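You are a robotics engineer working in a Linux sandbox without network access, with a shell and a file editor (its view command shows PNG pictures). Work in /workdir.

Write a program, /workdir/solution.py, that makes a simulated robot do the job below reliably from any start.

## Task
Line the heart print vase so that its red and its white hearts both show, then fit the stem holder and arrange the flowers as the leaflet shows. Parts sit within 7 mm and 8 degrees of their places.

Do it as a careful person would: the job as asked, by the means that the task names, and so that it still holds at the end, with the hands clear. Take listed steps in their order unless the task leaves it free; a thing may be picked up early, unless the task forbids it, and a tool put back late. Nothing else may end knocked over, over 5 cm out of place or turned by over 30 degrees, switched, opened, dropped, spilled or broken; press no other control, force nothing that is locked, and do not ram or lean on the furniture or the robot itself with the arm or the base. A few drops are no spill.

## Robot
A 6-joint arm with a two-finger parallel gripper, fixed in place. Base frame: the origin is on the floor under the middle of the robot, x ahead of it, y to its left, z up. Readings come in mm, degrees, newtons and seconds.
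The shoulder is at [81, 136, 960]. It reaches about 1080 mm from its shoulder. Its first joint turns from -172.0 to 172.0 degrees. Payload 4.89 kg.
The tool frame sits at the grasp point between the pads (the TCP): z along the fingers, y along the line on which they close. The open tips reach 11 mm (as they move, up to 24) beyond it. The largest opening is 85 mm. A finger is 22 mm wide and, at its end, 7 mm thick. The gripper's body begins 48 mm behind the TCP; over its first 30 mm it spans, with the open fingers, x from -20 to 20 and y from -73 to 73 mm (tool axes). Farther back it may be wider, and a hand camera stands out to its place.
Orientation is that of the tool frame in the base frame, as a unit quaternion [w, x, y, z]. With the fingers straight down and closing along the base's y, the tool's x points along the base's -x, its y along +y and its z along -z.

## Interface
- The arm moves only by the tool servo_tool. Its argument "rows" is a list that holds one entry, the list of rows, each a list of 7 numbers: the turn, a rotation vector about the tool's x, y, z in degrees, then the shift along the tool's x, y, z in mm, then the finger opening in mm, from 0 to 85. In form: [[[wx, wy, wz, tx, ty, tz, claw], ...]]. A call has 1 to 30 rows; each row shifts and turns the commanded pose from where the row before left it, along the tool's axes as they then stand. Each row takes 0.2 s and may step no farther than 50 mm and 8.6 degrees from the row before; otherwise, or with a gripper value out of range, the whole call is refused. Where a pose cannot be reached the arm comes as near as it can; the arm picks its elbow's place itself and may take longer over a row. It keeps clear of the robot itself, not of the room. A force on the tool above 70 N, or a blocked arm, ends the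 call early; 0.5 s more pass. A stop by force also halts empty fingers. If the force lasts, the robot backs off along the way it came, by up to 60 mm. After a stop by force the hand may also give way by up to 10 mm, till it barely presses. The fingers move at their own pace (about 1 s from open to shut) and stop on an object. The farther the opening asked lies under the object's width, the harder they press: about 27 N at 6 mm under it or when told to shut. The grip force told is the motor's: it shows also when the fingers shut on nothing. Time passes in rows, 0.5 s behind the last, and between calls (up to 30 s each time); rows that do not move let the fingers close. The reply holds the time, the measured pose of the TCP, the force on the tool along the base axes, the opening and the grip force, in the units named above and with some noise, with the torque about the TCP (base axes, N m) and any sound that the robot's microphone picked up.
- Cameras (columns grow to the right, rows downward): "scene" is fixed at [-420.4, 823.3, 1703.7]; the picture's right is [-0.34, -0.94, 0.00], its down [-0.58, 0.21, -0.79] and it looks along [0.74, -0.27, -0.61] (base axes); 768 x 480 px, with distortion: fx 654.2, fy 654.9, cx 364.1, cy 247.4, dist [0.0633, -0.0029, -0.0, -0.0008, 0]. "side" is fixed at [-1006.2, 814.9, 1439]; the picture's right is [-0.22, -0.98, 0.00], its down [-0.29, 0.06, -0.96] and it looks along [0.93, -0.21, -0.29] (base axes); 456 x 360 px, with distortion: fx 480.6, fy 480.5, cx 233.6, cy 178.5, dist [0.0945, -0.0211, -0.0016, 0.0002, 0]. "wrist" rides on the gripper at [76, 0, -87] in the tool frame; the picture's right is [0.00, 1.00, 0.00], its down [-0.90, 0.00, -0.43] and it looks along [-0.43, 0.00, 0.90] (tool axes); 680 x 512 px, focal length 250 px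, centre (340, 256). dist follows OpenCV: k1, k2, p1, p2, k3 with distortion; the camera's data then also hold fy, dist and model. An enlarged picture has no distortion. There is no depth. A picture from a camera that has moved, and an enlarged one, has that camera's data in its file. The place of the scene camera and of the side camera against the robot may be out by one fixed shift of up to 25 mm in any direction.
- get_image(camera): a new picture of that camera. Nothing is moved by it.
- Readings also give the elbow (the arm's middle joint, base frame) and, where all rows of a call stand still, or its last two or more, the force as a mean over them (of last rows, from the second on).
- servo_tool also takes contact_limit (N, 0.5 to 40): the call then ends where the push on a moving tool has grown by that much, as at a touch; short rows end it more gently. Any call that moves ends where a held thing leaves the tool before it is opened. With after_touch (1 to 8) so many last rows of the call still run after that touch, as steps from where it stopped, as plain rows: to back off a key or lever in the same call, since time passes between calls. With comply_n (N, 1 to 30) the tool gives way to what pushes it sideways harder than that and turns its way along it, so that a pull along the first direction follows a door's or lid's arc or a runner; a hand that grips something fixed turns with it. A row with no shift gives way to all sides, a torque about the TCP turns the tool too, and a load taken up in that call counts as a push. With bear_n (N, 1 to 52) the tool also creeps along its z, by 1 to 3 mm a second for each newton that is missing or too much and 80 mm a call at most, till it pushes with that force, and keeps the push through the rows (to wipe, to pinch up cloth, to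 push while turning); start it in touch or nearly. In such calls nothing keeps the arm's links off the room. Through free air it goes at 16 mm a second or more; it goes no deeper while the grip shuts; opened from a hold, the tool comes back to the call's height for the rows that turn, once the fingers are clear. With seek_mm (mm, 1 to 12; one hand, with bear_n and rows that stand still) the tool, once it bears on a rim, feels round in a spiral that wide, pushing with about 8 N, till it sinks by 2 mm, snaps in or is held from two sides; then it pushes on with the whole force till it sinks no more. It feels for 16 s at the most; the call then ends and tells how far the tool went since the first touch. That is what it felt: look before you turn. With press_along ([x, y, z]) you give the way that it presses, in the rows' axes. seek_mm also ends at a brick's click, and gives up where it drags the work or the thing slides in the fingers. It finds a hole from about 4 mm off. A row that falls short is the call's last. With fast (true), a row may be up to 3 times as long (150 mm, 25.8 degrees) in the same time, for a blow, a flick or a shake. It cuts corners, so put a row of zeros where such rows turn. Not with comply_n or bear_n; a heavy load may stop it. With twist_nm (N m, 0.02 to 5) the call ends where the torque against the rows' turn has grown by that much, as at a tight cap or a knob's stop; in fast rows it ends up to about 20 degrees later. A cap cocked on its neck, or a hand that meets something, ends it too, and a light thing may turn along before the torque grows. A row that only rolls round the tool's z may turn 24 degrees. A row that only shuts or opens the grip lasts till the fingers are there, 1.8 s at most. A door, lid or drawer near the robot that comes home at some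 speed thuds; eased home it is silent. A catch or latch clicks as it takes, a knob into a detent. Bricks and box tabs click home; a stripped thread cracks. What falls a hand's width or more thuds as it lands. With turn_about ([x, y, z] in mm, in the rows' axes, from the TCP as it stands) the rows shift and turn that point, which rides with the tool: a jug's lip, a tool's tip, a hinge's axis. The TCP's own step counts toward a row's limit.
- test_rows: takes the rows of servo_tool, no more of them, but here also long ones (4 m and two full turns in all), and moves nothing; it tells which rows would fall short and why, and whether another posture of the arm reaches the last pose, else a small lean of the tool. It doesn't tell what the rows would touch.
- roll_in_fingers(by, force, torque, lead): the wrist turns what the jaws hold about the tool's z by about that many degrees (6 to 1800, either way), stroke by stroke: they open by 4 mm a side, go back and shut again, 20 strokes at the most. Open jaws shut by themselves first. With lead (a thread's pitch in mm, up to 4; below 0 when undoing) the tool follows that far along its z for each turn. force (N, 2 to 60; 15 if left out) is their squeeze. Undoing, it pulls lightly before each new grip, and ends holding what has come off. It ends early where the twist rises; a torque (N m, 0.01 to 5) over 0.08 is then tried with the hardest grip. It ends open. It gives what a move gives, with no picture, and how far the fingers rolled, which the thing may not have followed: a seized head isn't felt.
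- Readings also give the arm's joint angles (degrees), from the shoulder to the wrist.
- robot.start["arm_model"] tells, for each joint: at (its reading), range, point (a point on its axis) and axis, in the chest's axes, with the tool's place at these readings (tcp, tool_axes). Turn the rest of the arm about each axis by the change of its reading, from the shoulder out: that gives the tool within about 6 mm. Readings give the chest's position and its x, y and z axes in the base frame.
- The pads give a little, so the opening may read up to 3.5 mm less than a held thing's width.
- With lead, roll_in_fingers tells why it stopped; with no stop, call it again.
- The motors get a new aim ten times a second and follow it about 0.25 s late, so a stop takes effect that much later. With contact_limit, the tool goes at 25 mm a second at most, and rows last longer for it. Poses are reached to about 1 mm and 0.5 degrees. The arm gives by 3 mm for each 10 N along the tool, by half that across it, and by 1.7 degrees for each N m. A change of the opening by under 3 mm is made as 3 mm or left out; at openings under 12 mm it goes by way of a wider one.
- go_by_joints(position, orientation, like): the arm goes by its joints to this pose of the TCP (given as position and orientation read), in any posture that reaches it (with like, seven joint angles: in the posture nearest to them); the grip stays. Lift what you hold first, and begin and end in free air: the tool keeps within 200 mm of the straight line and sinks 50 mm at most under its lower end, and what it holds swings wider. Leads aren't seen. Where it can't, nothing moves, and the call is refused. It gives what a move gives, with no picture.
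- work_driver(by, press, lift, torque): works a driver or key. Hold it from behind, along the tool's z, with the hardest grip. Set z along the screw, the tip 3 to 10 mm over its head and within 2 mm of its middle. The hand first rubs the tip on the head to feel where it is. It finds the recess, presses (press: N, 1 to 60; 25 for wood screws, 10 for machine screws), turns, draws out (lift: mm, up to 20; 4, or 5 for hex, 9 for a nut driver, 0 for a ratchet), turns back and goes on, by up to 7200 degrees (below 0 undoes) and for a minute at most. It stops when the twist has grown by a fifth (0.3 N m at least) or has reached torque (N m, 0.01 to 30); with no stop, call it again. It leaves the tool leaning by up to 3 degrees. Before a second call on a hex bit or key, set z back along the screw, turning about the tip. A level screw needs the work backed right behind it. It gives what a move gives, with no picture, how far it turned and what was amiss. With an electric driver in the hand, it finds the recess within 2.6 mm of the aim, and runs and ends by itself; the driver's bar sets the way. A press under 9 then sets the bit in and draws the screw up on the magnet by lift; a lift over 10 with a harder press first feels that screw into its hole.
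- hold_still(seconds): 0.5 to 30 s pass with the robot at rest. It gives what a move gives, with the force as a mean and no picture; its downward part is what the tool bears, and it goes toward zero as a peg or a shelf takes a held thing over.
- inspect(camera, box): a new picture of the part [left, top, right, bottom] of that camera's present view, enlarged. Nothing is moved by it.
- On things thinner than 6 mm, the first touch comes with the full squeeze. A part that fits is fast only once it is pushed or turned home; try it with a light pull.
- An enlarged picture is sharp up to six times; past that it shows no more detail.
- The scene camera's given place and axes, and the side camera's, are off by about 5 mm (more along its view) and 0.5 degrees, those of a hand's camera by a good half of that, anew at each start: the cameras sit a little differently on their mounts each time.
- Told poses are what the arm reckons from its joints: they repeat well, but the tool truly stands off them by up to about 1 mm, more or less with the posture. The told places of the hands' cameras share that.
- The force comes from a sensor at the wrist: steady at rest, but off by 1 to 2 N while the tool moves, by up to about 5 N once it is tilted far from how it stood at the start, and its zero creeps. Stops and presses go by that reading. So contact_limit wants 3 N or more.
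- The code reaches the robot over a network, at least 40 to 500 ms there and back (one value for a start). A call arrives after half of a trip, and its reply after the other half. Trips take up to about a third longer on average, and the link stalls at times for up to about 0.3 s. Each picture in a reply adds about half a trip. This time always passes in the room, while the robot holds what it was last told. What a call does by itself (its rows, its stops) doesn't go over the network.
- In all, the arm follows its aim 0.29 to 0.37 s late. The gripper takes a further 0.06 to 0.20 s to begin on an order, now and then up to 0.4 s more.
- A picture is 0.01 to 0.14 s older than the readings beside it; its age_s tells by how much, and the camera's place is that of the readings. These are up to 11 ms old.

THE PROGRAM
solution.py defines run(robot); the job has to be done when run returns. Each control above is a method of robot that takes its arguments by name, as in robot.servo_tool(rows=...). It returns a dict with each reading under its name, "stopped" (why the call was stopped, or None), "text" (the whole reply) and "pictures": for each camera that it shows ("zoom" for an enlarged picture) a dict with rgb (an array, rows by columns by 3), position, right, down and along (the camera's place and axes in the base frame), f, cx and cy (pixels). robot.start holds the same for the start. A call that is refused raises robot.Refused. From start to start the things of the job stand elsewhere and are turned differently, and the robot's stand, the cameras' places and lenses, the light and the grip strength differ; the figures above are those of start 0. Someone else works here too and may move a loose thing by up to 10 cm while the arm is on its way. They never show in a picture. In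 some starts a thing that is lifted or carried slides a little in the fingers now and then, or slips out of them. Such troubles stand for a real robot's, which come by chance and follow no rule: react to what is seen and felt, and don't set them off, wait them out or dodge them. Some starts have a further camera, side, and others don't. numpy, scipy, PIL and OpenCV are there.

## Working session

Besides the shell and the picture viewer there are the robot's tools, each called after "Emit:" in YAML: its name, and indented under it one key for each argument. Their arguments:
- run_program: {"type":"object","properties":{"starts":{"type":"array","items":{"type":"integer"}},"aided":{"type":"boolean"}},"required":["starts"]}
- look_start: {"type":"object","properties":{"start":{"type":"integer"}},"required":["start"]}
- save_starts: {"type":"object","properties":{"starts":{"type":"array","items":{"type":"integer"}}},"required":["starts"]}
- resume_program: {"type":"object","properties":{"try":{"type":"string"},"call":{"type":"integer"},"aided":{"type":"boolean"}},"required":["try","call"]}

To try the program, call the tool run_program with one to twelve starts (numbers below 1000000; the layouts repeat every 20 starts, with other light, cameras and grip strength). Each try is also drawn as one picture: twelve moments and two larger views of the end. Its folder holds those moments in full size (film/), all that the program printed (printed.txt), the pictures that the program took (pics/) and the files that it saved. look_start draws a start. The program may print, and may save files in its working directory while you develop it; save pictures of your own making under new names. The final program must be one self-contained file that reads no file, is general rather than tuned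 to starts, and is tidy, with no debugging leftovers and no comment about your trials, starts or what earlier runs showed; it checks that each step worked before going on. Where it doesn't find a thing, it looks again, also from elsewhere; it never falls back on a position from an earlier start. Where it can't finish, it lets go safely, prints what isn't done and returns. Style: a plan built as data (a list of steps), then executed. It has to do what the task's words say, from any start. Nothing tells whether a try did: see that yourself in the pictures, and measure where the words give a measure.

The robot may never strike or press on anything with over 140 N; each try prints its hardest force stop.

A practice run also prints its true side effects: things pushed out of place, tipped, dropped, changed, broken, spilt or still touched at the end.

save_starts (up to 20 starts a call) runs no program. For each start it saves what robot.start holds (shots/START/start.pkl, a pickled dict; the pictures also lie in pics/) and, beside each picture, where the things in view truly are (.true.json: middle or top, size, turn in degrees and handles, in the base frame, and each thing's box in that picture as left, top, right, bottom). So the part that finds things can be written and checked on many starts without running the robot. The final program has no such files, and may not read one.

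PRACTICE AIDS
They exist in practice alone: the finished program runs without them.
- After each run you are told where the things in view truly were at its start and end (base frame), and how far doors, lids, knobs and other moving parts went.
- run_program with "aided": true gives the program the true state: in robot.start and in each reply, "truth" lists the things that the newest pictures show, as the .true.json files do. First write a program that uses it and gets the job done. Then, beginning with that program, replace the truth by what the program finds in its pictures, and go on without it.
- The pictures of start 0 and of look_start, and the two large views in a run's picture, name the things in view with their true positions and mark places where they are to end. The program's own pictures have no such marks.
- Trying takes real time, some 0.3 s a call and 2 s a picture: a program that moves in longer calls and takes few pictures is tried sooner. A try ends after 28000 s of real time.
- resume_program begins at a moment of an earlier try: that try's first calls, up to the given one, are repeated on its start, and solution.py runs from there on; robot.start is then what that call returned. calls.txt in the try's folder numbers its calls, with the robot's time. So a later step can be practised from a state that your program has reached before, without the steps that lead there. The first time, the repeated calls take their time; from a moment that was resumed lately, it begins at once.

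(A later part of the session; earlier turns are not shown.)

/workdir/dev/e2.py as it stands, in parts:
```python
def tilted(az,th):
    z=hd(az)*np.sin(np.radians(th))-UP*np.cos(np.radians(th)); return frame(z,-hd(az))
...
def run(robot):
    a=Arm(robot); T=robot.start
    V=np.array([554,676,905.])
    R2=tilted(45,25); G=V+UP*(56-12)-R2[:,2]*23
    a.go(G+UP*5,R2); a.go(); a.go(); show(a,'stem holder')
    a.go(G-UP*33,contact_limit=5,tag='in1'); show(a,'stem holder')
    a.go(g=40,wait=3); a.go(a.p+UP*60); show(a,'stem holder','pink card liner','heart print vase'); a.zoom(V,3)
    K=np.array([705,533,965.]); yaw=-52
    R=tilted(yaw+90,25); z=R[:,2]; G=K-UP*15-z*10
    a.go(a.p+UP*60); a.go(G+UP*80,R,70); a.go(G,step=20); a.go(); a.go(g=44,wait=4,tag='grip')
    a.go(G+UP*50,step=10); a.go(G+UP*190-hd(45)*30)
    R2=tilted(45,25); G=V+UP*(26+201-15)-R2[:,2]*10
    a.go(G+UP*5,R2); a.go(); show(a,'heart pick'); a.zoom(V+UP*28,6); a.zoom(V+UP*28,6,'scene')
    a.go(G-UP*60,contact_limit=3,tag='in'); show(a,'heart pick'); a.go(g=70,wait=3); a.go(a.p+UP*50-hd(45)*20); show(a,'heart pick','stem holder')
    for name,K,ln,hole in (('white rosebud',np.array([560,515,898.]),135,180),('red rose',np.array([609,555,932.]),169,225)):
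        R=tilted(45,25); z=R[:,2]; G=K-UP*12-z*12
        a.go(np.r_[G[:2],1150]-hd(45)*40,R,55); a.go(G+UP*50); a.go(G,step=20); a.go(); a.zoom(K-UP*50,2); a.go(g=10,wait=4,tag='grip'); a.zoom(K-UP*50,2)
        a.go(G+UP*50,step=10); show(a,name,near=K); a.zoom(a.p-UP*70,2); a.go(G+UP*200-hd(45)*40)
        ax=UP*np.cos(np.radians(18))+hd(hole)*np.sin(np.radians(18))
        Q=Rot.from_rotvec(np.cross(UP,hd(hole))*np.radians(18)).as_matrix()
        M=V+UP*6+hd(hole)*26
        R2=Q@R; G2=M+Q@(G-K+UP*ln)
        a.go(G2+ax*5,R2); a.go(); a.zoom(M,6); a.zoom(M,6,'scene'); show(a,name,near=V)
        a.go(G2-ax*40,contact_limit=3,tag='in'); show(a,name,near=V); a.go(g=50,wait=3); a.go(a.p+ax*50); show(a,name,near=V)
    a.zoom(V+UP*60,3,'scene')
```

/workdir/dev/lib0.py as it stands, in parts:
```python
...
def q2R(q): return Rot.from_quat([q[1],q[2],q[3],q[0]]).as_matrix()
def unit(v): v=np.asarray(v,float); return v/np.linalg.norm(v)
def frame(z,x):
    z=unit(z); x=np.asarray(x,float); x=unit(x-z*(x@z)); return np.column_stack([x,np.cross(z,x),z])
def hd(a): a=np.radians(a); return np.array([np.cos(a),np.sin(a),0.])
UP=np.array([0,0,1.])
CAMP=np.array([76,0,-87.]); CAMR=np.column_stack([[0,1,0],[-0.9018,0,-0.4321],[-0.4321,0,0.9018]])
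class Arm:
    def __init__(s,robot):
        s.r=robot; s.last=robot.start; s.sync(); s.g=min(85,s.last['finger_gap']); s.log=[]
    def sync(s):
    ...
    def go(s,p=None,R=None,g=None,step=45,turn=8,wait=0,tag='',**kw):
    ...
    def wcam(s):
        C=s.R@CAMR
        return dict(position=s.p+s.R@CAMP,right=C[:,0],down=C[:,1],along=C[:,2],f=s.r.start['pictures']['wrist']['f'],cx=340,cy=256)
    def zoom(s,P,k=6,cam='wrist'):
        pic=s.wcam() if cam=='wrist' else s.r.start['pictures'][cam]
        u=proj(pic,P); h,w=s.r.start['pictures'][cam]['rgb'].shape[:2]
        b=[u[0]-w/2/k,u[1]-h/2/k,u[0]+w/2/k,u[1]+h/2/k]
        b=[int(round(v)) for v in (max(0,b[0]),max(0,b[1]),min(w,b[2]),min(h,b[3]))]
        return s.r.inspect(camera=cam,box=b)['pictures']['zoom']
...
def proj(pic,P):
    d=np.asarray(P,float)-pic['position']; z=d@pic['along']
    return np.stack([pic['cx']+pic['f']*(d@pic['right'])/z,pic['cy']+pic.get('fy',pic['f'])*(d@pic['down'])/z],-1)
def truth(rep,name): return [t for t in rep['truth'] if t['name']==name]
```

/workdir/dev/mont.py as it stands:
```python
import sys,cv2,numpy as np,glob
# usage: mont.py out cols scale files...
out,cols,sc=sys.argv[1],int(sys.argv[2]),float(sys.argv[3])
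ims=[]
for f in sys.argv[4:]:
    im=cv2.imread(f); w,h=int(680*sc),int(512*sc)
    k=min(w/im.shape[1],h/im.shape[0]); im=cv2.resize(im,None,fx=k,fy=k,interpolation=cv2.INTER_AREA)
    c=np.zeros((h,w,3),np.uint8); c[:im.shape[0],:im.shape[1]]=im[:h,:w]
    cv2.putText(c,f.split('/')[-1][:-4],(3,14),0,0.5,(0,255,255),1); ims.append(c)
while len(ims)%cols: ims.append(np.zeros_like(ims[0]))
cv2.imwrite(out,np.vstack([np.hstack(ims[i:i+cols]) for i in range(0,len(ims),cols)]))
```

```bash
cd /workdir; python3 - <<'E'
s=open('dev/lib0.py').read()
s=s.replace("f=s.r.start['pictures']['wrist']['f']","f=249.6")
s=s.replace("s.g=min(85,s.last['finger_gap']);","s.g=min(85,s.last['finger_gap']-(7 if s.last['finger_force']>5 else 0)); s.scene=robot.get_image(camera='scene')['pictures']['scene'];")
s=s.replace("s.r.start['pictures'][cam]\n","s.scene\n").replace("h,w=s.r.start['pictures'][cam]['rgb'].shape[:2]","h,w=(512,680) if cam=='wrist' else (480,768)")
open('dev/lib0.py','w').write(s)
s=open('dev/e2.py').read()
s=s.replace("""    R2=tilted(45,25); G=V+UP*(56-12)-R2[:,2]*23
""","""    R2=tilted(45,25); G=V+UP*(56-12)-R2[:,2]*23
    a.go(G+UP*30,R2); p0=np.array(a.last['position']); R0=q2R(a.last['orientation']); c=np.zeros(3)
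    for d in [(0,0,0)]*2+[(.3,0,0)]*4+[(-.3,0,0)]*4+[(0,1,0)]*2+[(0,-1,0)]*2+[(0,0,-2)]*3+[(0,0,2)]*3:
        l=robot.servo_tool(rows=[[[0,0,0,*d,a.g]]]); c+=d
        print(c,R0.T@(np.array(l['position'])-p0)-c,np.degrees(Rot.from_matrix(R0.T@q2R(l['orientation'])).as_rotvec()))
    l=robot.hold_still(seconds=1); print(c,R0.T@(np.array(l['position'])-p0)-c); a.last=l
""")
open('dev/e2.py','w').write(s)
E
cat dev/lib0.py dev/e2.py > solution.py
```

```text
(no output)
```

Emit:
resume_program:
  try: "007_start8"
  call: 28
  aided: true

```text
start 8: the program ran to its end; ended at 168 s after 93 calls; force stops 0; side effects: stem on the floor; picture: runs/009_start8/film.png
truly, at the start (base frame, mm): heart print vase middle [554.0, 676.0, 833.0], turned 59.0 degrees; pink card liner middle [421.0, 787.0, 831.0], turned -48.0 degrees; stem holder middle [343.0, 716.0, 796.0], turned -48.0 degrees; heart pick middle [705.0, 533.0, 864.0], turned -52.0 degrees; red rose middle [657.0, 592.0, 847.0], turned -52.0 degrees; white rosebud middle [560.0, 515.0, 831.0], turned -52.0 degrees; red rose middle [750.0, 475.0, 847.0], turned -52.0 degrees; pink rosebud middle [606.0, 456.0, 830.0], turned -52.0 degrees; red rose middle [609.0, 555.0, 848.0], turned -52.0 degrees; white rosebud middle [653.0, 398.0, 830.0], turned -52.0 degrees; red rose middle [700.0, 436.0, 848.0], turned -52.0 degrees; pink rosebud middle [654.0, 495.0, 831.0], turned -52.0 degrees; red card liner middle [258.0, 806.0, 831.0], turned -48.0 degrees
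truly, at the end (base frame, mm): heart print vase middle [554.0, 676.0, 833.0], turned 59.0 degrees; pink card liner middle [555.0, 675.0, 835.0], turned -52.0 degrees; stem holder middle [554.0, 676.0, 903.0], turned -45.0 degrees; heart pick middle [61.0, 696.0, 6.0], turned -115.0 degrees; red rose middle [657.0, 592.0, 847.0], turned -52.0 degrees; white rosebud middle [516.0, 674.0, 944.0], turned -70.0 degrees; red rose middle [750.0, 475.0, 847.0], turned -52.0 degrees; pink rosebud middle [607.0, 458.0, 831.0], turned -51.0 degrees; red rose middle [524.0, 644.0, 960.0], turned -58.0 degrees; white rosebud middle [652.0, 398.0, 830.0], turned -52.0 degrees; red rose middle [700.0, 436.0, 848.0], turned -52.0 degrees; pink rosebud middle [654.0, 495.0, 831.0], turned -52.0 degrees; stem block middle [655.0, 495.0, 780.0], turned -52.0 degrees; leaflet middle [771.0, 700.0, 893.0], turned -45.0 degrees; red card liner middle [258.0, 806.0, 831.0], turned -48.0 degrees; white card liner middle [338.0, 879.0, 831.0], turned -48.0 degrees
truly, parts that move: butterfly box flap turns from 0 (shut) to 95 (open) degrees: -0 at the start, -0 to -0 on the way, -0 at the end
rr [ 0.23  0.19 -0.37] ae [ 0.07 -0.28  0.01] F [1.5, 0.6, 0.0] T [-0.08, 0.16, 0.06] gap 22.4 32.7 stop  
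    white rosebud [506.0, 677.0, 980.0] yaw -56.0 tilt 17 [909.0, 1050.0]
in t 133.6 err [-2.38 -0.01  7.43] ae [ 0.07 -0.28  0.01] F [0.5, 0.7, 0.6] T [-0.04, -0.01, 0.02] gap 22.4 33.0 stop stopped in row 1: the force on the tool changed by 
    white rosebud [517.0, 677.0, 944.0] yaw -56.0 tilt 17 [874.0, 1015.0]
 t 136.6 err [-0.1  0.   0.1] ae [-0.04  0.38  0.  ] F [0.6, 1.2, -0.2] T [-0.12, 0.03, -0.04] gap 49.6 0.1 stop  
 t 138.1 err [-0.55 -1.   -0.15] ae [0. 0. 0.] F [0.8, 0.6, -0.3] T [-0.05, 0.05, 0.0] gap 49.6 0.1 stop  
    white rosebud [516.0, 674.0, 944.0] yaw -70.0 tilt 19 [874.0, 1014.0]
 t 140.7 err [0.07 0.47 1.  ] ae [-0.07 -0.03 -0.08] F [1.0, 0.5, 0.1] T [-0.08, 0.12, 0.04] gap 54.8 0.0 stop  
 t 142.5 err [-0.51  0.99 -0.78] ae [-0.09 -0.04  0.02] F [0.5, 0.8, 0.2] T [-0.11, 0.07, 0.03] gap 54.8 0.1 stop  
 t 144.2 err [ 0.69 -0.41  0.72] ae [ 0.05 -0.1   0.03] F [0.9, 0.5, 0.6] T [-0.08, 0.12, 0.06] gap 54.8 0.1 stop  
 t 145.4 err [-0.11  0.39 -0.78] ae [ 0.05 -0.1   0.03] F [0.8, 0.5, 0.3] T [-0.07, 0.09, 0.05] gap 54.8 0.0 stop  
grip t 148.2 err [-0.21 -0.71  1.62] ae [-0.1   0.34 -0.07] F [0.8, 0.4, 2.8] T [-0.14, 0.04, 0.04] gap 27.6 32.6 stop  
 t 150.9 err [ 0.59  0.09 -1.08] ae [ 0.34 -0.13  0.01] F [0.5, 0.7, -0.4] T [-0.07, 0.05, 0.02] gap 27.6 32.6 stop  
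    red rose [657.0, 592.0, 847.0] yaw -52.0 tilt 0 [763.0, 932.0]
    red rose [610.0, 556.0, 895.0] yaw -52.0 tilt 1 [810.0, 979.0]
 t 154.0 err [-0.73 -0.03  0.12] ae [-0.03  0.1   0.05] F [0.8, 0.1, 0.0] T [-0.01, 0.1, 0.05] gap 27.2 32.5 stop  
 t 155.8 err [-0.33  0.47 -0.55] ae [-0.09 -0.23  0.05] F [1.5, 0.7, -0.5] T [-0.03, 0.11, 0.11] gap 27.2 33.1 stop  
 t 157.1 err [-0.33  0.47 -0.45] ae [-0.13 -0.13  0.06] F [1.3, 0.5, -0.6] T [-0.02, 0.08, 0.09] gap 27.2 32.6 stop  
    red rose [517.0, 638.0, 994.0] yaw -56.0 tilt 17 [907.0, 1081.0]
in t 161.8 err [-1.66 -1.76  9.35] ae [-0.09  0.16 -0.01] F [1.3, 0.4, 0.4] T [-0.06, 0.08, 0.08] gap 27.2 32.5 stop stopped in row 1: the force on the tool changed by 
    red rose [525.0, 646.0, 961.0] yaw -56.0 tilt 17 [874.0, 1048.0]
 t 164.7 err [0.  0.  0.1] ae [0. 0. 0.] F [1.2, 0.6, 0.0] T [-0.07, 0.11, 0.08] gap 50.8 0.1 stop  
 t 166.1 err [ 0.13 -0.77 -0.15] ae [-0.08  0.08  0.11] F [1.4, 0.9, -0.4] T [-0.07, 0.1, 0.06] gap 50.8 0.1 stop  
    red rose [524.0, 644.0, 960.0] yaw -58.0 tilt 19 [873.0, 1047.0]
```

```bash
cd /workdir; head -58 runs/009_start8/printed.txt | cut -c1-170 | sed 's/T \[[^]]*\]//'; ls runs/009_start8/pics/*zoom.png > /tmp/l; wc -l /tmp/l; python3 dev/mont.py v/a.png 4 0.6 $(sed -n '2,8p;10,14p' /tmp/l)
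```

```text
 t 45.0 err [-0.43 -0.73 -0.55] ae [ 0.2   0.2  -0.01] F [0.7, 0.7, -0.6]  gap 21.6 31.9 stop  
[0. 0. 0.] [-0.11  0.07  0.27] [0.14 0.06 0.12]
[0. 0. 0.] [-0.11  0.07  0.27] [0.13 0.03 0.08]
[0.3 0.  0. ] [-0.34 -0.    0.24] [0.14 0.06 0.12]
[0.6 0.  0. ] [-0.64 -0.    0.24] [0.14 0.06 0.12]
[0.9 0.  0. ] [-0.45  0.92  0.13] [0.14 0.06 0.12]
[1.2 0.  0. ] [-0.69  0.85  0.1 ] [0.14 0.06 0.12]
[0.9 0.  0. ] [-0.43  0.85  0.01] [ 0.17 -0.07  0.07]
[0.6 0.  0. ] [-0.09  0.85  0.1 ] [ 0.17 -0.07  0.07]
[0.3 0.  0. ] [-0.35 -0.    0.57] [0.14 0.06 0.12]
[-0.  0.  0.] [-0.   -0.    0.66] [0.14 0.06 0.12]
[-0.  1.  0.] [-0.34  0.7   0.28] [0.13 0.03 0.08]
[-0.  2.  0.] [-0.19  0.9   0.43] [0.13 0.03 0.08]
[-0.  1.  0.] [-0.19  0.34  0.76] [0.13 0.03 0.08]
[-0.  0.  0.] [-0.73  0.    0.12] [0.14 0.06 0.12]
[-0.  0. -2.] [-0.63  0.86 -0.02] [0.14 0.06 0.12]
[-0.  0. -4.] [-0.19  0.58 -0.1 ] [0.14 0.06 0.12]
[-0.  0. -6.] [-0.29  1.09  0.18] [0.14 0.06 0.12]
[-0.  0. -4.] [-0.52  0.37  0.05] [0.14 0.06 0.12]
[-0.  0. -2.] [ 0.1   0.29 -0.47] [0.13 0.03 0.08]
[-0.  0.  0.] [-0.45  0.63  0.54] [0.13 0.03 0.08]
[-0.  0.  0.] [-0.38  0.56  0.51]
 t 73.2 err [-0.23 -0.03 -0.25] ae [ 0.12  0.17 -0.13] F [0.6, 0.2, -0.8]  gap 21.6 31.9 stop  
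 t 74.5 err [0.37 0.07 0.65] ae [-0.37 -0.45  0.33] F [0.4, 0.2, -0.8]  gap 21.6 32.8 stop  
 t 75.8 err [-0.23  0.07 -0.55] ae [ 0.04  0.28 -0.06] F [1.1, -0.1, -1.0]  gap 21.6 32.2 stop  
    stem holder [553.0, 676.0, 937.0] yaw -45.0 tilt 0 [909.0, 966.0]
in1 t 79.2 err [-0.33 -0.23  3.45] ae [ 0.12  0.17 -0.13] F [0.4, 0.1, 1.0]  gap 21.6 32.4 stop stopped in row 1: the force on the tool changed by 
    stem holder [554.0, 676.0, 904.0] yaw -45.0 tilt 0 [875.0, 932.0]
 t 82.1 err [0.1 0.1 0. ] ae [0. 0. 0.] F [0.7, 0.9, -0.1]  gap 40.4 0.0 stop  
 t 83.5 err [0.4 0.  0.3] ae [-0.03  0.01  0.06] F [0.7, 0.5, 0.0]  gap 40.4 0.0 stop  
    heart print vase [554.0, 676.0, 833.0] yaw 59.0 tilt 0 [760.0, 905.0]
    pink card liner [554.0, 675.0, 836.0] yaw -52.0 tilt 0 [772.0, 900.0]
    stem holder [554.0, 676.0, 903.0] yaw -45.0 tilt 0 [875.0, 931.0]
 t 86.3 err [-0.6  0.  -0.5] ae [-0.03  0.01  0.06] F [0.5, 0.9, -0.4]  gap 40.4 0.1 stop  
 t 88.3 err [0.33 0.   1.14] ae [ 0.33 -0.29 -0.18] F [0.6, 0.2, 0.4]  gap 70.4 0.0 stop  
 t 90.4 err [-0.17 -0.6  -0.06] ae [-0.38 -0.32  0.28] F [0.7, 0.7, 0.3]  gap 70.4 0.0 stop  
 t 91.6 err [-0.07  0.2  -0.06] ae [ 0.16  0.27 -0.28] F [0.6, 0.7, 0.2]  gap 70.4 0.1 stop  
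grip t 94.2 err [-0.07  0.    0.14] ae [0.18 0.25 0.2 ] F [0.9, 0.8, 2.7]  gap 49.6 18.8 stop  
 t 96.2 err [-0.17  0.3  -0.76] ae [-0.28 -0.23 -0.32] F [0.8, 0.6, 0.2]  gap 49.6 18.6 stop  
 t 98.1 err [ 0.34 -0.18 -0.56] ae [-0.3   0.21  0.22] F [0.7, 0.4, -0.4]  gap 49.6 18.5 stop  
 t 100.2 err [-0.11 -0.11  0.54] ae [ 0.45 -0.06 -0.11] F [1.1, 0.3, -0.4]  gap 49.6 18.1 stop  
 t 101.5 err [ 0.09 -0.31  0.44] ae [-0.   -0.13 -0.2 ] F [0.7, -0.1, -0.3]  gap 49.6 19.0 stop  
    heart pick [553.0, 677.0, 1036.0] yaw -42.0 tilt 1 [935.0, 1138.0]
in t 104.9 err [ 0.19 -0.01 61.14] ae [ 0.12 -0.2  -0.08] F [0.9, 0.8, 0.7]  gap 49.6 18.5 stop stopped in row 1: the force on the tool changed by 
    heart pick [553.0, 677.0, 1032.0] yaw -42.0 tilt 1 [931.0, 1133.0]
 t 107.8 err [ 0.  -0.1  0. ] ae [0. 0. 0.] F [0.7, 0.8, 0.3]  gap 70.0 0.0 stop  
 t 109.3 err [ 0.54 -0.56 -0.2 ] ae [0. 0. 0.] F [0.8, 0.7, -0.3]  gap 70.0 0.0 stop  
    stem holder [554.0, 676.0, 903.0] yaw -45.0 tilt 0 [875.0, 931.0]
    heart pick [104.0, 502.0, 370.0] yaw 118.0 tilt 91 [348.0, 392.0]
 t 112.0 err [0.27 0.07 1.  ] ae [-0.06  0.09  0.16] F [1.0, 0.8, 0.0]  gap 55.2 0.0 stop  
 t 114.1 err [-0.21 -0.01 -0.28] ae [-0.14  0.06  0.03] F [1.0, 0.5, 0.3]  gap 55.2 0.0 stop  
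 t 115.7 err [-0.11 -0.11 -0.28] ae [-0.18  0.16  0.04] F [0.6, 0.5, 0.2]  gap 54.8 0.1 stop  
 t 117.0 err [-0.31 -0.21  0.62] ae [ 0.35 -0.25  0.1 ] F [0.9, 0.7, 0.3]  gap 55.2 0.0 stop  
grip t 119.6 err [ 0.59 -0.21  0.32] ae [-0.2   0.15  0.14] F [0.2, 0.8, 1.7]  gap 22.8 33.1 stop  
 t 122.3 err [-0.21  0.19 -1.08] ae [-0.31  0.16 -0.51] F [0.7, 0.4, -0.4]  gap 22.8 32.8 stop  
    white rosebud [560.0, 516.0, 879.0] yaw -52.0 tilt 1 [811.0, 947.0]
 t 125.4 err [-0.63 -0.93  0.72] ae [ 0.21 -0.19  0.09] F [0.5, 0.6, -0.5]  gap 22.8 32.8 stop  
 t 127.6 err [ 0.23  0.39 -0.17] ae [-0.01  0.2   0.01] F [1.2, 0.3, 0.3]  gap 22.4 33.1 stop  
14 /tmp/l
```

View /workdir/v/a.png

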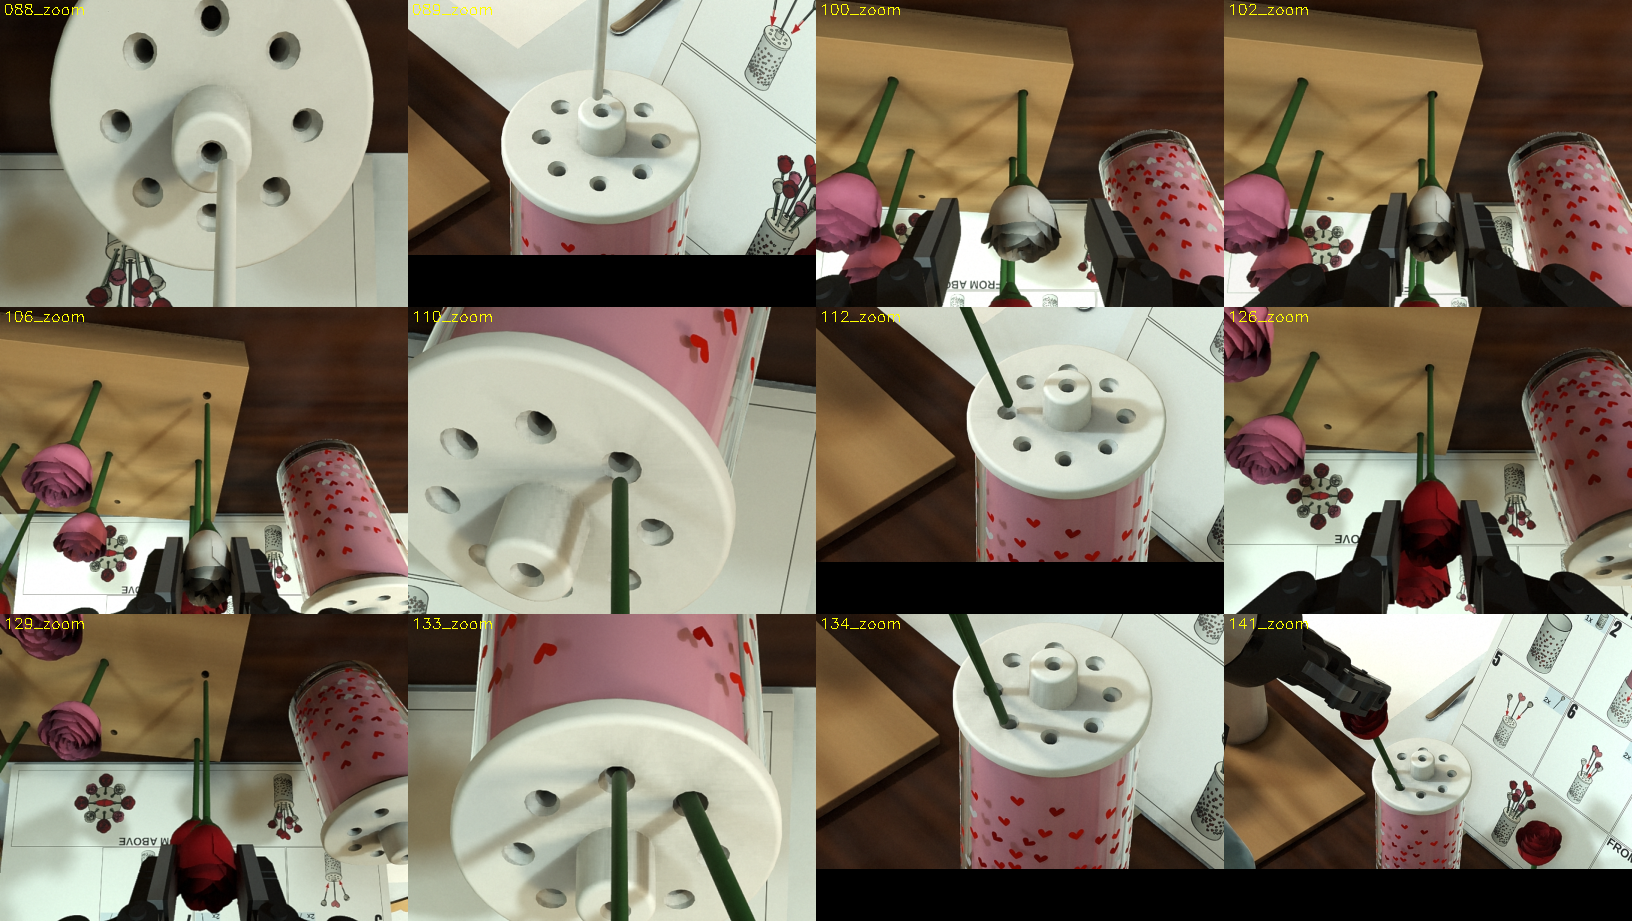

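```bash
cd /workdir; awk '$2>100 && $2<106' runs/009_start8/calls.txt; cat > dev/e3.py <<'E'
def tilted(az,th):
    z=hd(az)*np.sin(np.radians(th))-UP*np.cos(np.radians(th)); return frame(z,-hd(az))
def show(a,*names,near=None):
    l=a.r.get_image(camera='scene')
    for t in l['truth']:
        if t['name'] in names and (near is None or np.linalg.norm(np.array(t['centre'][:2])-near[:2])<70): print('   ',t['name'],t['centre'],'yaw',t['yaw'],'tilt',t['tilt'],t['foot_top_z'])
def run(robot):
    a=Arm(robot); a.g=44
    a.go(a.p-a.R[:,1]*4.6)
    a.go(a.p-UP*65,contact_limit=3,tag='in'); show(a,'heart pick'); a.go(g=70,wait=3); a.go(a.p+UP*50-hd(45)*20); show(a,'heart pick','stem holder')
    K=np.array([609,555,932.])
    R=tilted(45,40); z=R[:,2]; G=K-UP*12-z*12
    a.go(np.r_[G[:2],1150]-hd(45)*40,R,55); a.go(G+UP*50); a.go(G,step=20)
    for g in (40,36,33,30,27,24,50): a.go(g=g,wait=3,tag=str(g))
    a.zoom(K,4)
    K=np.array([560,515,898.]);G=K-UP*12-z*12
    a.go(a.p+UP*50); a.go(G+UP*70); a.go(G,step=20)
    for g in (33,30,27,24,21,18,45): a.go(g=g,wait=3,tag=str(g))
    a.go(a.p+UP*150)
    S=a.scene
    P=np.array([640,330,1020.]); v=unit(P-S['position'])
    z=unit(np.array([.75,.45,-.5])); z=unit(z-v*(z@v)); x=np.cross(z,v); x*=np.sign(-x[2])
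    a.go(P,frame(z,x)); a.zoom(P-z*80,1.3,'scene'); print(P,z,x)
    a.go(P,frame(z,-v+x*.01)); a.zoom(P-z*80,1.3,'scene')
E
cat dev/lib0.py dev/e3.py > solution.py
```

```text
69 100.2 s servo_tool
70 101.5 s servo_tool
71 101.9 s get_image
72 102.5 s inspect
73 103.2 s inspect
74 104.9 s servo_tool
75 105.3 s get_image
```

Emit:
resume_program:
  try: "009_start8"
  call: 70
  aided: true

```text
start 8: the program ran to its end; ended at 159 s after 33 calls; force stops 0; side effects: none; picture: runs/010_start8/film.png
truly, at the start (base frame, mm): heart print vase middle [554.0, 676.0, 833.0], turned 59.0 degrees; pink card liner middle [421.0, 787.0, 831.0], turned -48.0 degrees; stem holder middle [343.0, 716.0, 796.0], turned -48.0 degrees; heart pick middle [705.0, 533.0, 864.0], turned -52.0 degrees; red rose middle [657.0, 592.0, 847.0], turned -52.0 degrees; white rosebud middle [560.0, 515.0, 831.0], turned -52.0 degrees; red rose middle [750.0, 475.0, 847.0], turned -52.0 degrees; pink rosebud middle [606.0, 456.0, 830.0], turned -52.0 degrees; red rose middle [609.0, 555.0, 848.0], turned -52.0 degrees; white rosebud middle [653.0, 398.0, 830.0], turned -52.0 degrees; red rose middle [700.0, 436.0, 848.0], turned -52.0 degrees; pink rosebud middle [654.0, 495.0, 831.0], turned -52.0 degrees; red card liner middle [258.0, 806.0, 831.0], turned -48.0 degrees
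truly, at the end (base frame, mm): heart print vase middle [554.0, 676.0, 833.0], turned 59.0 degrees; pink card liner middle [554.0, 675.0, 836.0], turned -52.0 degrees; stem holder middle [554.0, 676.0, 903.0], turned -45.0 degrees; heart pick middle [642.0, 671.0, 768.0], turned -135.0 degrees; red rose middle [657.0, 592.0, 847.0], turned -52.0 degrees; white rosebud middle [560.0, 514.0, 831.0], turned -54.0 degrees; red rose middle [750.0, 475.0, 847.0], turned -52.0 degrees; pink rosebud middle [606.0, 457.0, 830.0], turned -52.0 degrees; red rose middle [609.0, 555.0, 848.0], turned -52.0 degrees; white rosebud middle [652.0, 398.0, 830.0], turned -52.0 degrees; red rose middle [700.0, 436.0, 848.0], turned -52.0 degrees; pink rosebud middle [654.0, 495.0, 831.0], turned -52.0 degrees; stem block middle [655.0, 495.0, 780.0], turned -52.0 degrees; leaflet middle [771.0, 700.0, 893.0], turned -45.0 degrees; string art plaque middle [1050.0, 476.0, 918.0], turned -142.0 degrees
truly, parts that move: butterfly box flap turns from 0 (shut) to 95 (open) degrees: -0 at the start, -0 to -0 on the way, -0 at the end
01] ae [0.02 0.12 0.2 ] F [1.4, 0.7, -0.5] T [-0.05, 0.09, 0.09] gap 55.2 0.0 stop  
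40 t 117.8 err [-0.55 -0.15  0.11] ae [-0.01  0.03 -0.33] F [1.3, 0.9, 0.2] T [-0.1, 0.14, 0.07] gap 40.0 0.1 stop  
36 t 119.7 err [ 0.45 -0.15  0.11] ae [0.02 0.12 0.2 ] F [1.0, 0.7, 0.2] T [-0.07, 0.1, 0.07] gap 36.4 0.9 stop  
33 t 121.5 err [ 0.45 -0.15  0.31] ae [0.02 0.12 0.2 ] F [1.3, 0.5, 1.1] T [-0.06, 0.15, 0.09] gap 33.6 3.0 stop  
30 t 123.4 err [-0.45 -0.35  0.41] ae [ 0.12 -0.54 -0.4 ] F [1.9, 1.1, 2.9] T [-0.11, 0.18, 0.11] gap 32.0 5.5 stop  
27 t 125.2 err [-0.25  0.45  0.71] ae [ 0.1  -0.24  0.06] F [1.6, 0.1, 2.7] T [-0.09, 0.06, 0.11] gap 30.4 10.3 stop  
24 t 127.1 err [0.35 0.35 0.61] ae [0.06 0.13 0.1 ] F [1.4, 0.5, 5.0] T [-0.06, 0.1, 0.08] gap 29.2 15.1 stop  
50 t 129.4 err [ 0.05 -0.75 -1.89] ae [0.08 0.26 0.25] F [1.2, 0.9, 0.5] T [-0.13, 0.15, 0.08] gap 49.6 0.0 stop  
 t 131.5 err [-0.35  0.45 -0.29] ae [-0.48  0.23 -0.33] F [1.0, 0.7, -0.2] T [-0.07, 0.07, 0.04] gap 49.6 0.1 stop  
 t 132.9 err [ 0.25 -0.55 -0.09] ae [ 0.14 -0.34  0.05] F [1.8, 1.2, 0.4] T [-0.15, 0.22, 0.07] gap 50.0 0.1 stop  
 t 134.8 err [ 0.15  1.05 -0.19] ae [0.02 0.23 0.12] F [1.1, 0.8, 0.4] T [-0.09, 0.13, 0.06] gap 49.6 0.0 stop  
33 t 136.7 err [-0.45 -0.15  0.21] ae [-0.   -0.08 -0.24] F [1.2, 1.0, 0.0] T [-0.1, 0.12, 0.06] gap 32.8 0.1 stop  
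30 t 138.5 err [-0.35 -0.25  0.21] ae [-0.02 -0.17  0.28] F [1.6, 0.7, 0.1] T [-0.09, 0.17, 0.09] gap 30.0 0.5 stop  
27 t 140.9 err [ 0.35 -0.15 -0.09] ae [ 0.1  -0.04 -0.21] F [1.1, 0.7, 0.0] T [-0.08, 0.13, 0.07] gap 29.2 6.5 stop stopped in row 4: the held thing left the tool; th 
24 t 143.0 err [ 0.  -0.1  0.2] ae [-0.02 -0.05  0.14] F [1.3, 0.9, -0.1] T [-0.08, 0.1, 0.07] gap 26.0 6.3 stop  
21 t 144.8 err [-0.1 -0.1  0.3] ae [-0.02 -0.05  0.14] F [1.4, 0.8, 0.3] T [-0.1, 0.14, 0.09] gap 24.4 11.2 stop  
18 t 146.7 err [-0.3 -0.2  0.3] ae [-0.06 -0.1  -0.43] F [1.7, 0.2, 2.5] T [-0.05, 0.12, 0.13] gap 23.6 18.6 stop  
45 t 148.6 err [ 0.6  0.6 -0.8] ae [-0.02  0.34  0.08] F [1.4, 1.2, 0.0] T [-0.11, 0.14, 0.05] gap 45.2 0.1 stop  
 t 150.6 err [-0.6 -0.9  0.1] ae [ 0.02 -0.15  0.13] F [1.7, 0.7, -0.4] T [-0.05, 0.15, 0.1] gap 44.8 0.0 stop  
 t 154.0 err [ 0.  -0.2  0.1] ae [ 0.14 -0.05  0.1 ] F [0.6, 0.1, -0.9] T [0.08, -0.16, 0.0] gap 44.8 0.2 stop  
[ 640.  330. 1020.] [0.96 0.18 0.22] [ 0.26 -0.88 -0.4 ]
 t 158.0 err [0.  0.  0.1] ae [ 0.14 -0.04 -0.14] F [0.6, -0.3, -1.2] T [0.08, -0.17, 0.07] gap 45.2 0.1 stop
```

```bash
cd /workdir; head -7 runs/010_start8/printed.txt | cut -c1-200; ls runs/010_start8/pics/*zoom.png > /tmp/l;  cat >> dev/lib0.py <<'E'
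def load(f):
    import json
    d=json.load(open(f[:-4]+'.json')); d={k:(np.array(v) if isinstance(v,list) else v) for k,v in d.items()}; d['rgb']=np.ascontiguousarray(cv2.imread(f)[:,:,::-1]); return d
def warp(pic,O,ex,ey,xs,ys):
    X,Y=np.meshgrid(xs,ys); u=proj(pic,O+X[...,None]*ex+Y[...,None]*ey).astype(np.float32)
    return cv2.remap(np.ascontiguousarray(pic['rgb'][:,:,::-1]),u[...,0]-.5,u[...,1]-.5,cv2.INTER_CUBIC)
E
cat > dev/t2.py <<'E'
import sys,json; sys.path.insert(0,'dev')
from lib0 import *
fs=open('/tmp/l').read().split()
out=[]
for f in fs[1:3]:
    pic=load(f); P=np.array([640,330,1020.]); z=unit([0.96,0.18,0.22]); e=unit([ 0.26,-0.88,-0.4 ])
    im=warp(pic,P,e,z,np.arange(-130,130,.5),np.arange(-220,40,.5)); im=(255*(im/255.)**.55).astype(np.uint8)
    for k in range(-120,130,20):
        cv2.line(im,((k+130)*2,0),((k+130)*2,520),(0,255,255) if k==0 else (0,120,0),1); cv2.putText(im,str(k),((k+130)*2-10,515),0,.35,(0,255,255))
    for k in range(-220,40,20):
        cv2.line(im,(0,(k+220)*2),(520,(k+220)*2),(0,255,255) if k==0 else (0,120,0),1); cv2.putText(im,str(k),(0,(k+220)*2),0,.35,(0,255,255))
    out.append(im)
out.append(cv2.resize(cv2.imread(fs[0]),(690,520)))
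cv2.imwrite('v/b.png',np.hstack(out))
E
python3 dev/t2.py
```

```text
 t 103.9 err [-0.25  0.05 -0.21] ae [0. 0. 0.] F [0.8, 0.5, -0.4] T [-0.05, 0.1, 0.04] gap 49.6 19.0 stop  
in t 105.4 err [-0.15  0.15 60.79] ae [ 0.07 -0.09 -0.11] F [0.5, 0.8, 0.0] T [-0.06, 0.02, 0.02] gap 49.6 19.1 stop stopped in row 1: the force on the tool changed by 
    heart pick [558.0, 673.0, 1032.0] yaw -45.0 tilt 1 [931.0, 1133.0]
 t 108.3 err [ 0.  -0.1  0. ] ae [-0.04  0.1   0.01] F [1.0, 1.0, -0.2] T [-0.13, 0.1, 0.04] gap 70.0 0.0 stop  
 t 109.7 err [-0.76 -0.46  0.4 ] ae [-0.04  0.1   0.01] F [1.1, 0.6, -0.1] T [-0.07, 0.12, 0.04] gap 70.0 0.1 stop  
    stem holder [554.0, 676.0, 903.0] yaw -45.0 tilt 0 [875.0, 931.0]
    heart pick [642.0, 671.0, 768.0] yaw -135.0 tilt 87 [745.0, 791.0]
```

View /workdir/v/b.png

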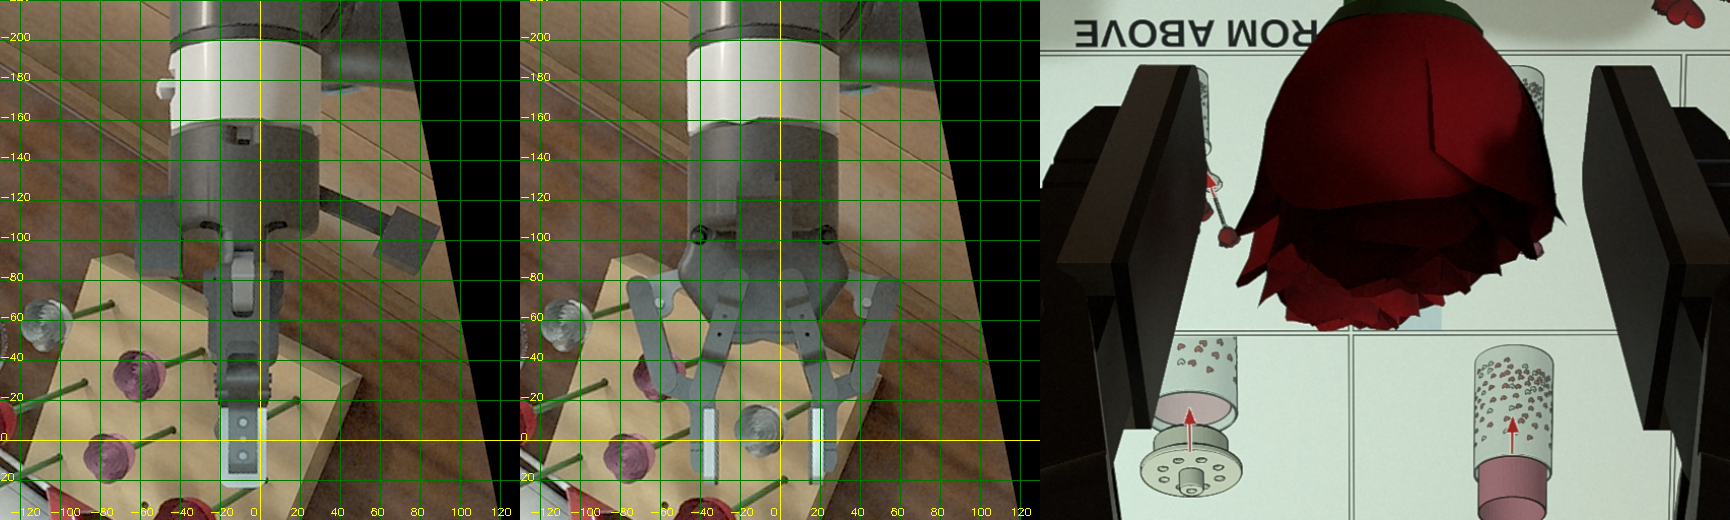

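```bash
cd /workdir; cat > dev/study.py <<'E'
import sys; sys.path.insert(0,'dev')
from lib0 import *
def rot(ax,d): return Rot.from_rotvec(unit(ax)*np.radians(d)).as_matrix()
def reach(p,R):
    w=p-R[:,2]*242-[60,0,960]; r=np.hypot(*w[:2]); j1=np.arctan2(w[1],w[0])-np.arcsin(127/r)
    n=np.array([-np.sin(j1),np.cos(j1),0]); d5=unit(np.cross(R[:,2],n))
    w1=w-n*127-d5*100
    j6=np.degrees(np.arctan2(R[:,1]@d5,-R[:,0]@d5))
    return np.linalg.norm(w1),j6,np.degrees(np.arccos(R[:,2]@n))
def hand(g):
    t=np.interp(g,[0,20,40,60,75,85],[24,24,23,20,15.5,11]); h=g/2
    B=[((-11,h,t-38),(11,h+8,t)),((-14,h,t-52),(14,h+22,t-37)),((-20,0,-65),(20,(h+22+66)/2+4,t-46)),((-20,0,-92),(20,68,-52)),((-38,0,-260),(38,42,-98)),((-55,0,-123),(-30,14,-81)),((64,0,-118),(100,14,-82)),((36,0,-128),(70,7,-100))]
    return np.array([b[0] for b in B],float),np.array([b[1] for b in B],float)
def clear(p,R,g,S):
    lo,hi=hand(g); q=(S[:,:3]-p)@R; q[:,1]=abs(q[:,1])
    d=np.maximum(lo[None]-q[:,None],q[:,None]-hi[None]); d=np.linalg.norm(np.maximum(d,0),axis=2)+np.minimum(d.max(2),0)
    return (d.min(1)-S[:,3]).min()
def flower(tip,ax,L,r):
    return [[*(tip+ax*(L-r+3)),r]]+[[*(tip+ax*s),2.5] for s in np.arange(35,L-25,10)]
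def heart(tip,d):
    return [[*(tip+UP*z+d*y),9] for y,z in((16,190),(-16,190),(8,192),(-8,192),(12,178),(-12,178),(0,170),(0,182))]+[[*(tip+UP*s),2.5] for s in np.arange(50,165,10)]
if __name__=='__main__':
  for V,hd0 in ((np.array([560,692,911.]),52),(np.array([560,692,911.]),33)):
    for phi in (-45,-30,-15,0,15,30):
        base=-45+phi
        S=heart(V+UP*(20-hd0),hd(base)); res=[]
        for kind,ang in (('w',45),('w',225),('p',135),('p',315),('r',90),('r',0),('r',180),('r',270)):
            L,r=(169,19) if kind=='r' else (135,15.5)
            ax=UP*np.cos(np.radians(18))+hd(base+ang)*np.sin(np.radians(18)); tip=V+hd(base+ang)*26-ax*33
            best=(-99,)
            Sa=np.array(S)
            for al in (20,30,40,50):
                for psi in range(-45,140,10):
                    x=hd(psi); x=unit(x-ax*(x@ax)); z=x*np.sin(np.radians(al))-ax*np.cos(np.radians(al)); R=frame(z,-x)
                    p=tip+ax*(L-12)-z*12
                    rc=max(reach(p+ax*s,R)[0] for s in (0,50))
                    if rc>803: continue
                    c=min(clear(p+ax*s,R,2*r+10,Sa) for s in (0,20,40))
                    if c>best[0]: best=(round(c),al,psi,round(rc))
            res.append(f'{kind}{ang}:{best}'); S+=flower(tip,ax,L,r)
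        print(hd0,phi,' '.join(res).replace(', ',','))
E
python3 dev/study.py; python3 - <<'E'
import sys; sys.path.insert(0,'/workdir/dev')
from study import *; from kin import *
st=pickle.load(open('/workdir/shots/8/start.pkl','rb')); k=Kin(st)
for q in ([40,30,60,120,70,30],[40,50,2,100,110,-60]):
    p,R,_,_=k.fk(np.array(q,float)); print(q,reach(p,R))
E
```

```text
52 -45 w45:(41,20,135,800) w225:(34,50,-25,800) p135:(-12,40,35,786) p315:(32,50,45,520) r90:(22,50,105,776) r0:(16,30,35,582) r180:(6,50,5,798) r270:(21,40,65,578)
52 -30 w45:(28,40,125,794) w225:(40,50,-25,773) p135:(-15,40,55,778) p315:(31,50,55,513) r90:(11,40,25,788) r0:(17,20,105,687) r180:(16,50,5,775) r270:(23,40,85,567)
52 -15 w45:(21,50,115,766) w225:(41,20,-15,742) p135:(-12,50,5,794) p315:(32,50,75,532) r90:(12,40,35,796) r0:(16,30,65,641) r180:(16,40,15,756) r270:(21,40,-35,704)
52 0 w45:(21,50,115,793) w225:(40,50,5,637) p135:(-4,30,65,800) p315:(31,50,85,558) r90:(13,40,45,801) r0:(17,50,85,632) r180:(17,50,5,720) r270:(23,40,-25,658)
52 15 w45:(-3,30,35,800) w225:(41,20,15,640) p135:(11,50,-5,782) p315:(32,50,105,614) r90:(12,40,55,800) r0:(16,30,95,752) r180:(16,30,25,704) r270:(21,40,-5,601)
52 30 w45:(-9,50,105,800) w225:(40,50,35,541) p135:(22,50,-15,787) p315:(31,50,115,679) r90:(13,40,75,802) r0:(17,50,115,783) r180:(17,20,-15,754) r270:(23,40,5,582)
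33 -45 w45:(41,40,135,802) w225:(34,50,-25,800) p135:(-13,40,35,786) p315:(32,50,45,520) r90:(19,50,105,776) r0:(21,50,15,560) r180:(2,50,5,798) r270:(21,40,65,578)
33 -30 w45:(32,50,125,786) w225:(40,50,-25,773) p135:(-12,40,55,778) p315:(31,50,55,513) r90:(10,50,105,802) r0:(20,50,45,544) r180:(20,50,-5,799) r270:(20,50,75,533)
33 -15 w45:(22,50,115,766) w225:(42,50,-15,709) p135:(-6,50,5,794) p315:(32,50,75,532) r90:(7,40,35,796) r0:(21,50,45,571) r180:(21,50,15,728) r270:(21,40,-35,704)
33 0 w45:(21,50,115,793) w225:(40,50,5,637) p135:(0,50,5,779) p315:(31,50,85,558) r90:(8,40,45,801) r0:(20,50,75,618) r180:(20,50,25,680) r270:(20,50,105,563)
33 15 w45:(2,50,105,782) w225:(42,50,15,596) p135:(11,50,-5,782) p315:(32,50,105,614) r90:(7,40,55,800) r0:(21,50,75,651) r180:(21,50,45,621) r270:(21,40,-5,601)
33 30 w45:(-4,50,105,800) w225:(40,50,35,541) p135:(23,50,-15,787) p315:(31,50,115,679) r90:(8,40,75,802) r0:(20,50,105,746) r180:(20,50,55,582) r270:(20,50,135,697)
[40, 30, 60, 120, 70, 30] (np.float64(708.849694806438), np.float64(30.505278193467102), np.float64(70.27228472830855))
[40, 50, 2, 100, 110, -60] (np.float64(818.0008834128322), np.float64(-59.61685575969756), np.float64(110.39627325646251))
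```

```bash
cd /workdir; cat > dev/e4.py <<'E'
def tilted(az,th):
    z=hd(az)*np.sin(np.radians(th))-UP*np.cos(np.radians(th)); return frame(z,-hd(az))
def run(robot):
    import builtins,json
    pr=builtins.print; builtins.print=lambda *a,**k:None
    a=Arm(robot); T=robot.start; S=a.scene
    C=lambda n: np.array(truth(T,n)[0]['centre'])
    aim=S['position']+S['along']*(760-S['position'][2])/S['along'][2]; A=np.degrees(np.arctan2(aim[1],aim[0]))
    tr={}
    def note(tag,pic):
        tr[tag]=dict(pic=pic,p=a.last['position'],q=a.last['orientation'])
    def shot(tag,P,k):
        w=a.wcam(); u=proj(w,P); b=[u[0]-340/k,u[1]-256/k,u[0]+340/k,u[1]+256/k]
        l=robot.inspect(camera='wrist',box=[int(round(v)) for v in (max(0,b[0]),max(0,b[1]),min(680,b[2]),min(512,b[3]))])
        a.last=l; note(tag,l['pictures']['zoom'])
        for t in l['truth']: tr.setdefault('truth',{})[(t['name'],round(t['centre'][0]/30),round(t['centre'][1]/30))]=t
    for i,d in enumerate((-15,8,31)):
        a.go(hd(A+d)*520+UP*1200,tilted(A+d*.5,25))
        l=robot.inspect(camera='wrist',box=[127,10,553,330]); note(f's{i}',l['pictures']['zoom'])
    def view(tag,P,az,th,dist,k):
        R=tilted(az,th); Cm=R@CAMR; d=unit(Cm[:,2]-.12*Cm[:,1]); a.go(P-d*dist-R@CAMP,R); shot(tag,P,k)
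    H=C('stem holder'); H[2]=804; az=np.degrees(np.arctan2(H[1],H[0]))
    view('h0',H,az-50,15,290,4); view('h1',H,az,5,260,4); view('h2',H,az+45,20,300,4); view('h3',H,az-15,38,270,4)
    L=C('pink card liner'); L[2]=865
    view('l0',L,az-10,25,260,2.2)
    V=C('heart print vase'); V[2]=870
    view('v0',V,70,12,270,2.2);view('v1',V,20,20,270,2.2)
    K=C('heart pick')-hd(45)*62; K[2]=870
    view('k0',K,25,30,330,1.8);view('k1',K,70,30,330,1.8)
    tr['start']={k:v for k,v in T.items() if k!='pictures'}
    pickle.dump(tr,open('data.pkl','wb')); builtins.print=pr
    print([(t['centre'],t['size'],t['yaw'],t['tilt']) for k,t in tr['truth'].items() if k[0] in('leaflet',)])
E
cat dev/lib0.py dev/e4.py > solution.py; df -h /workdir | tail -1
```

```text
/dev/vda        252G  1.6G   80G   2% /
```

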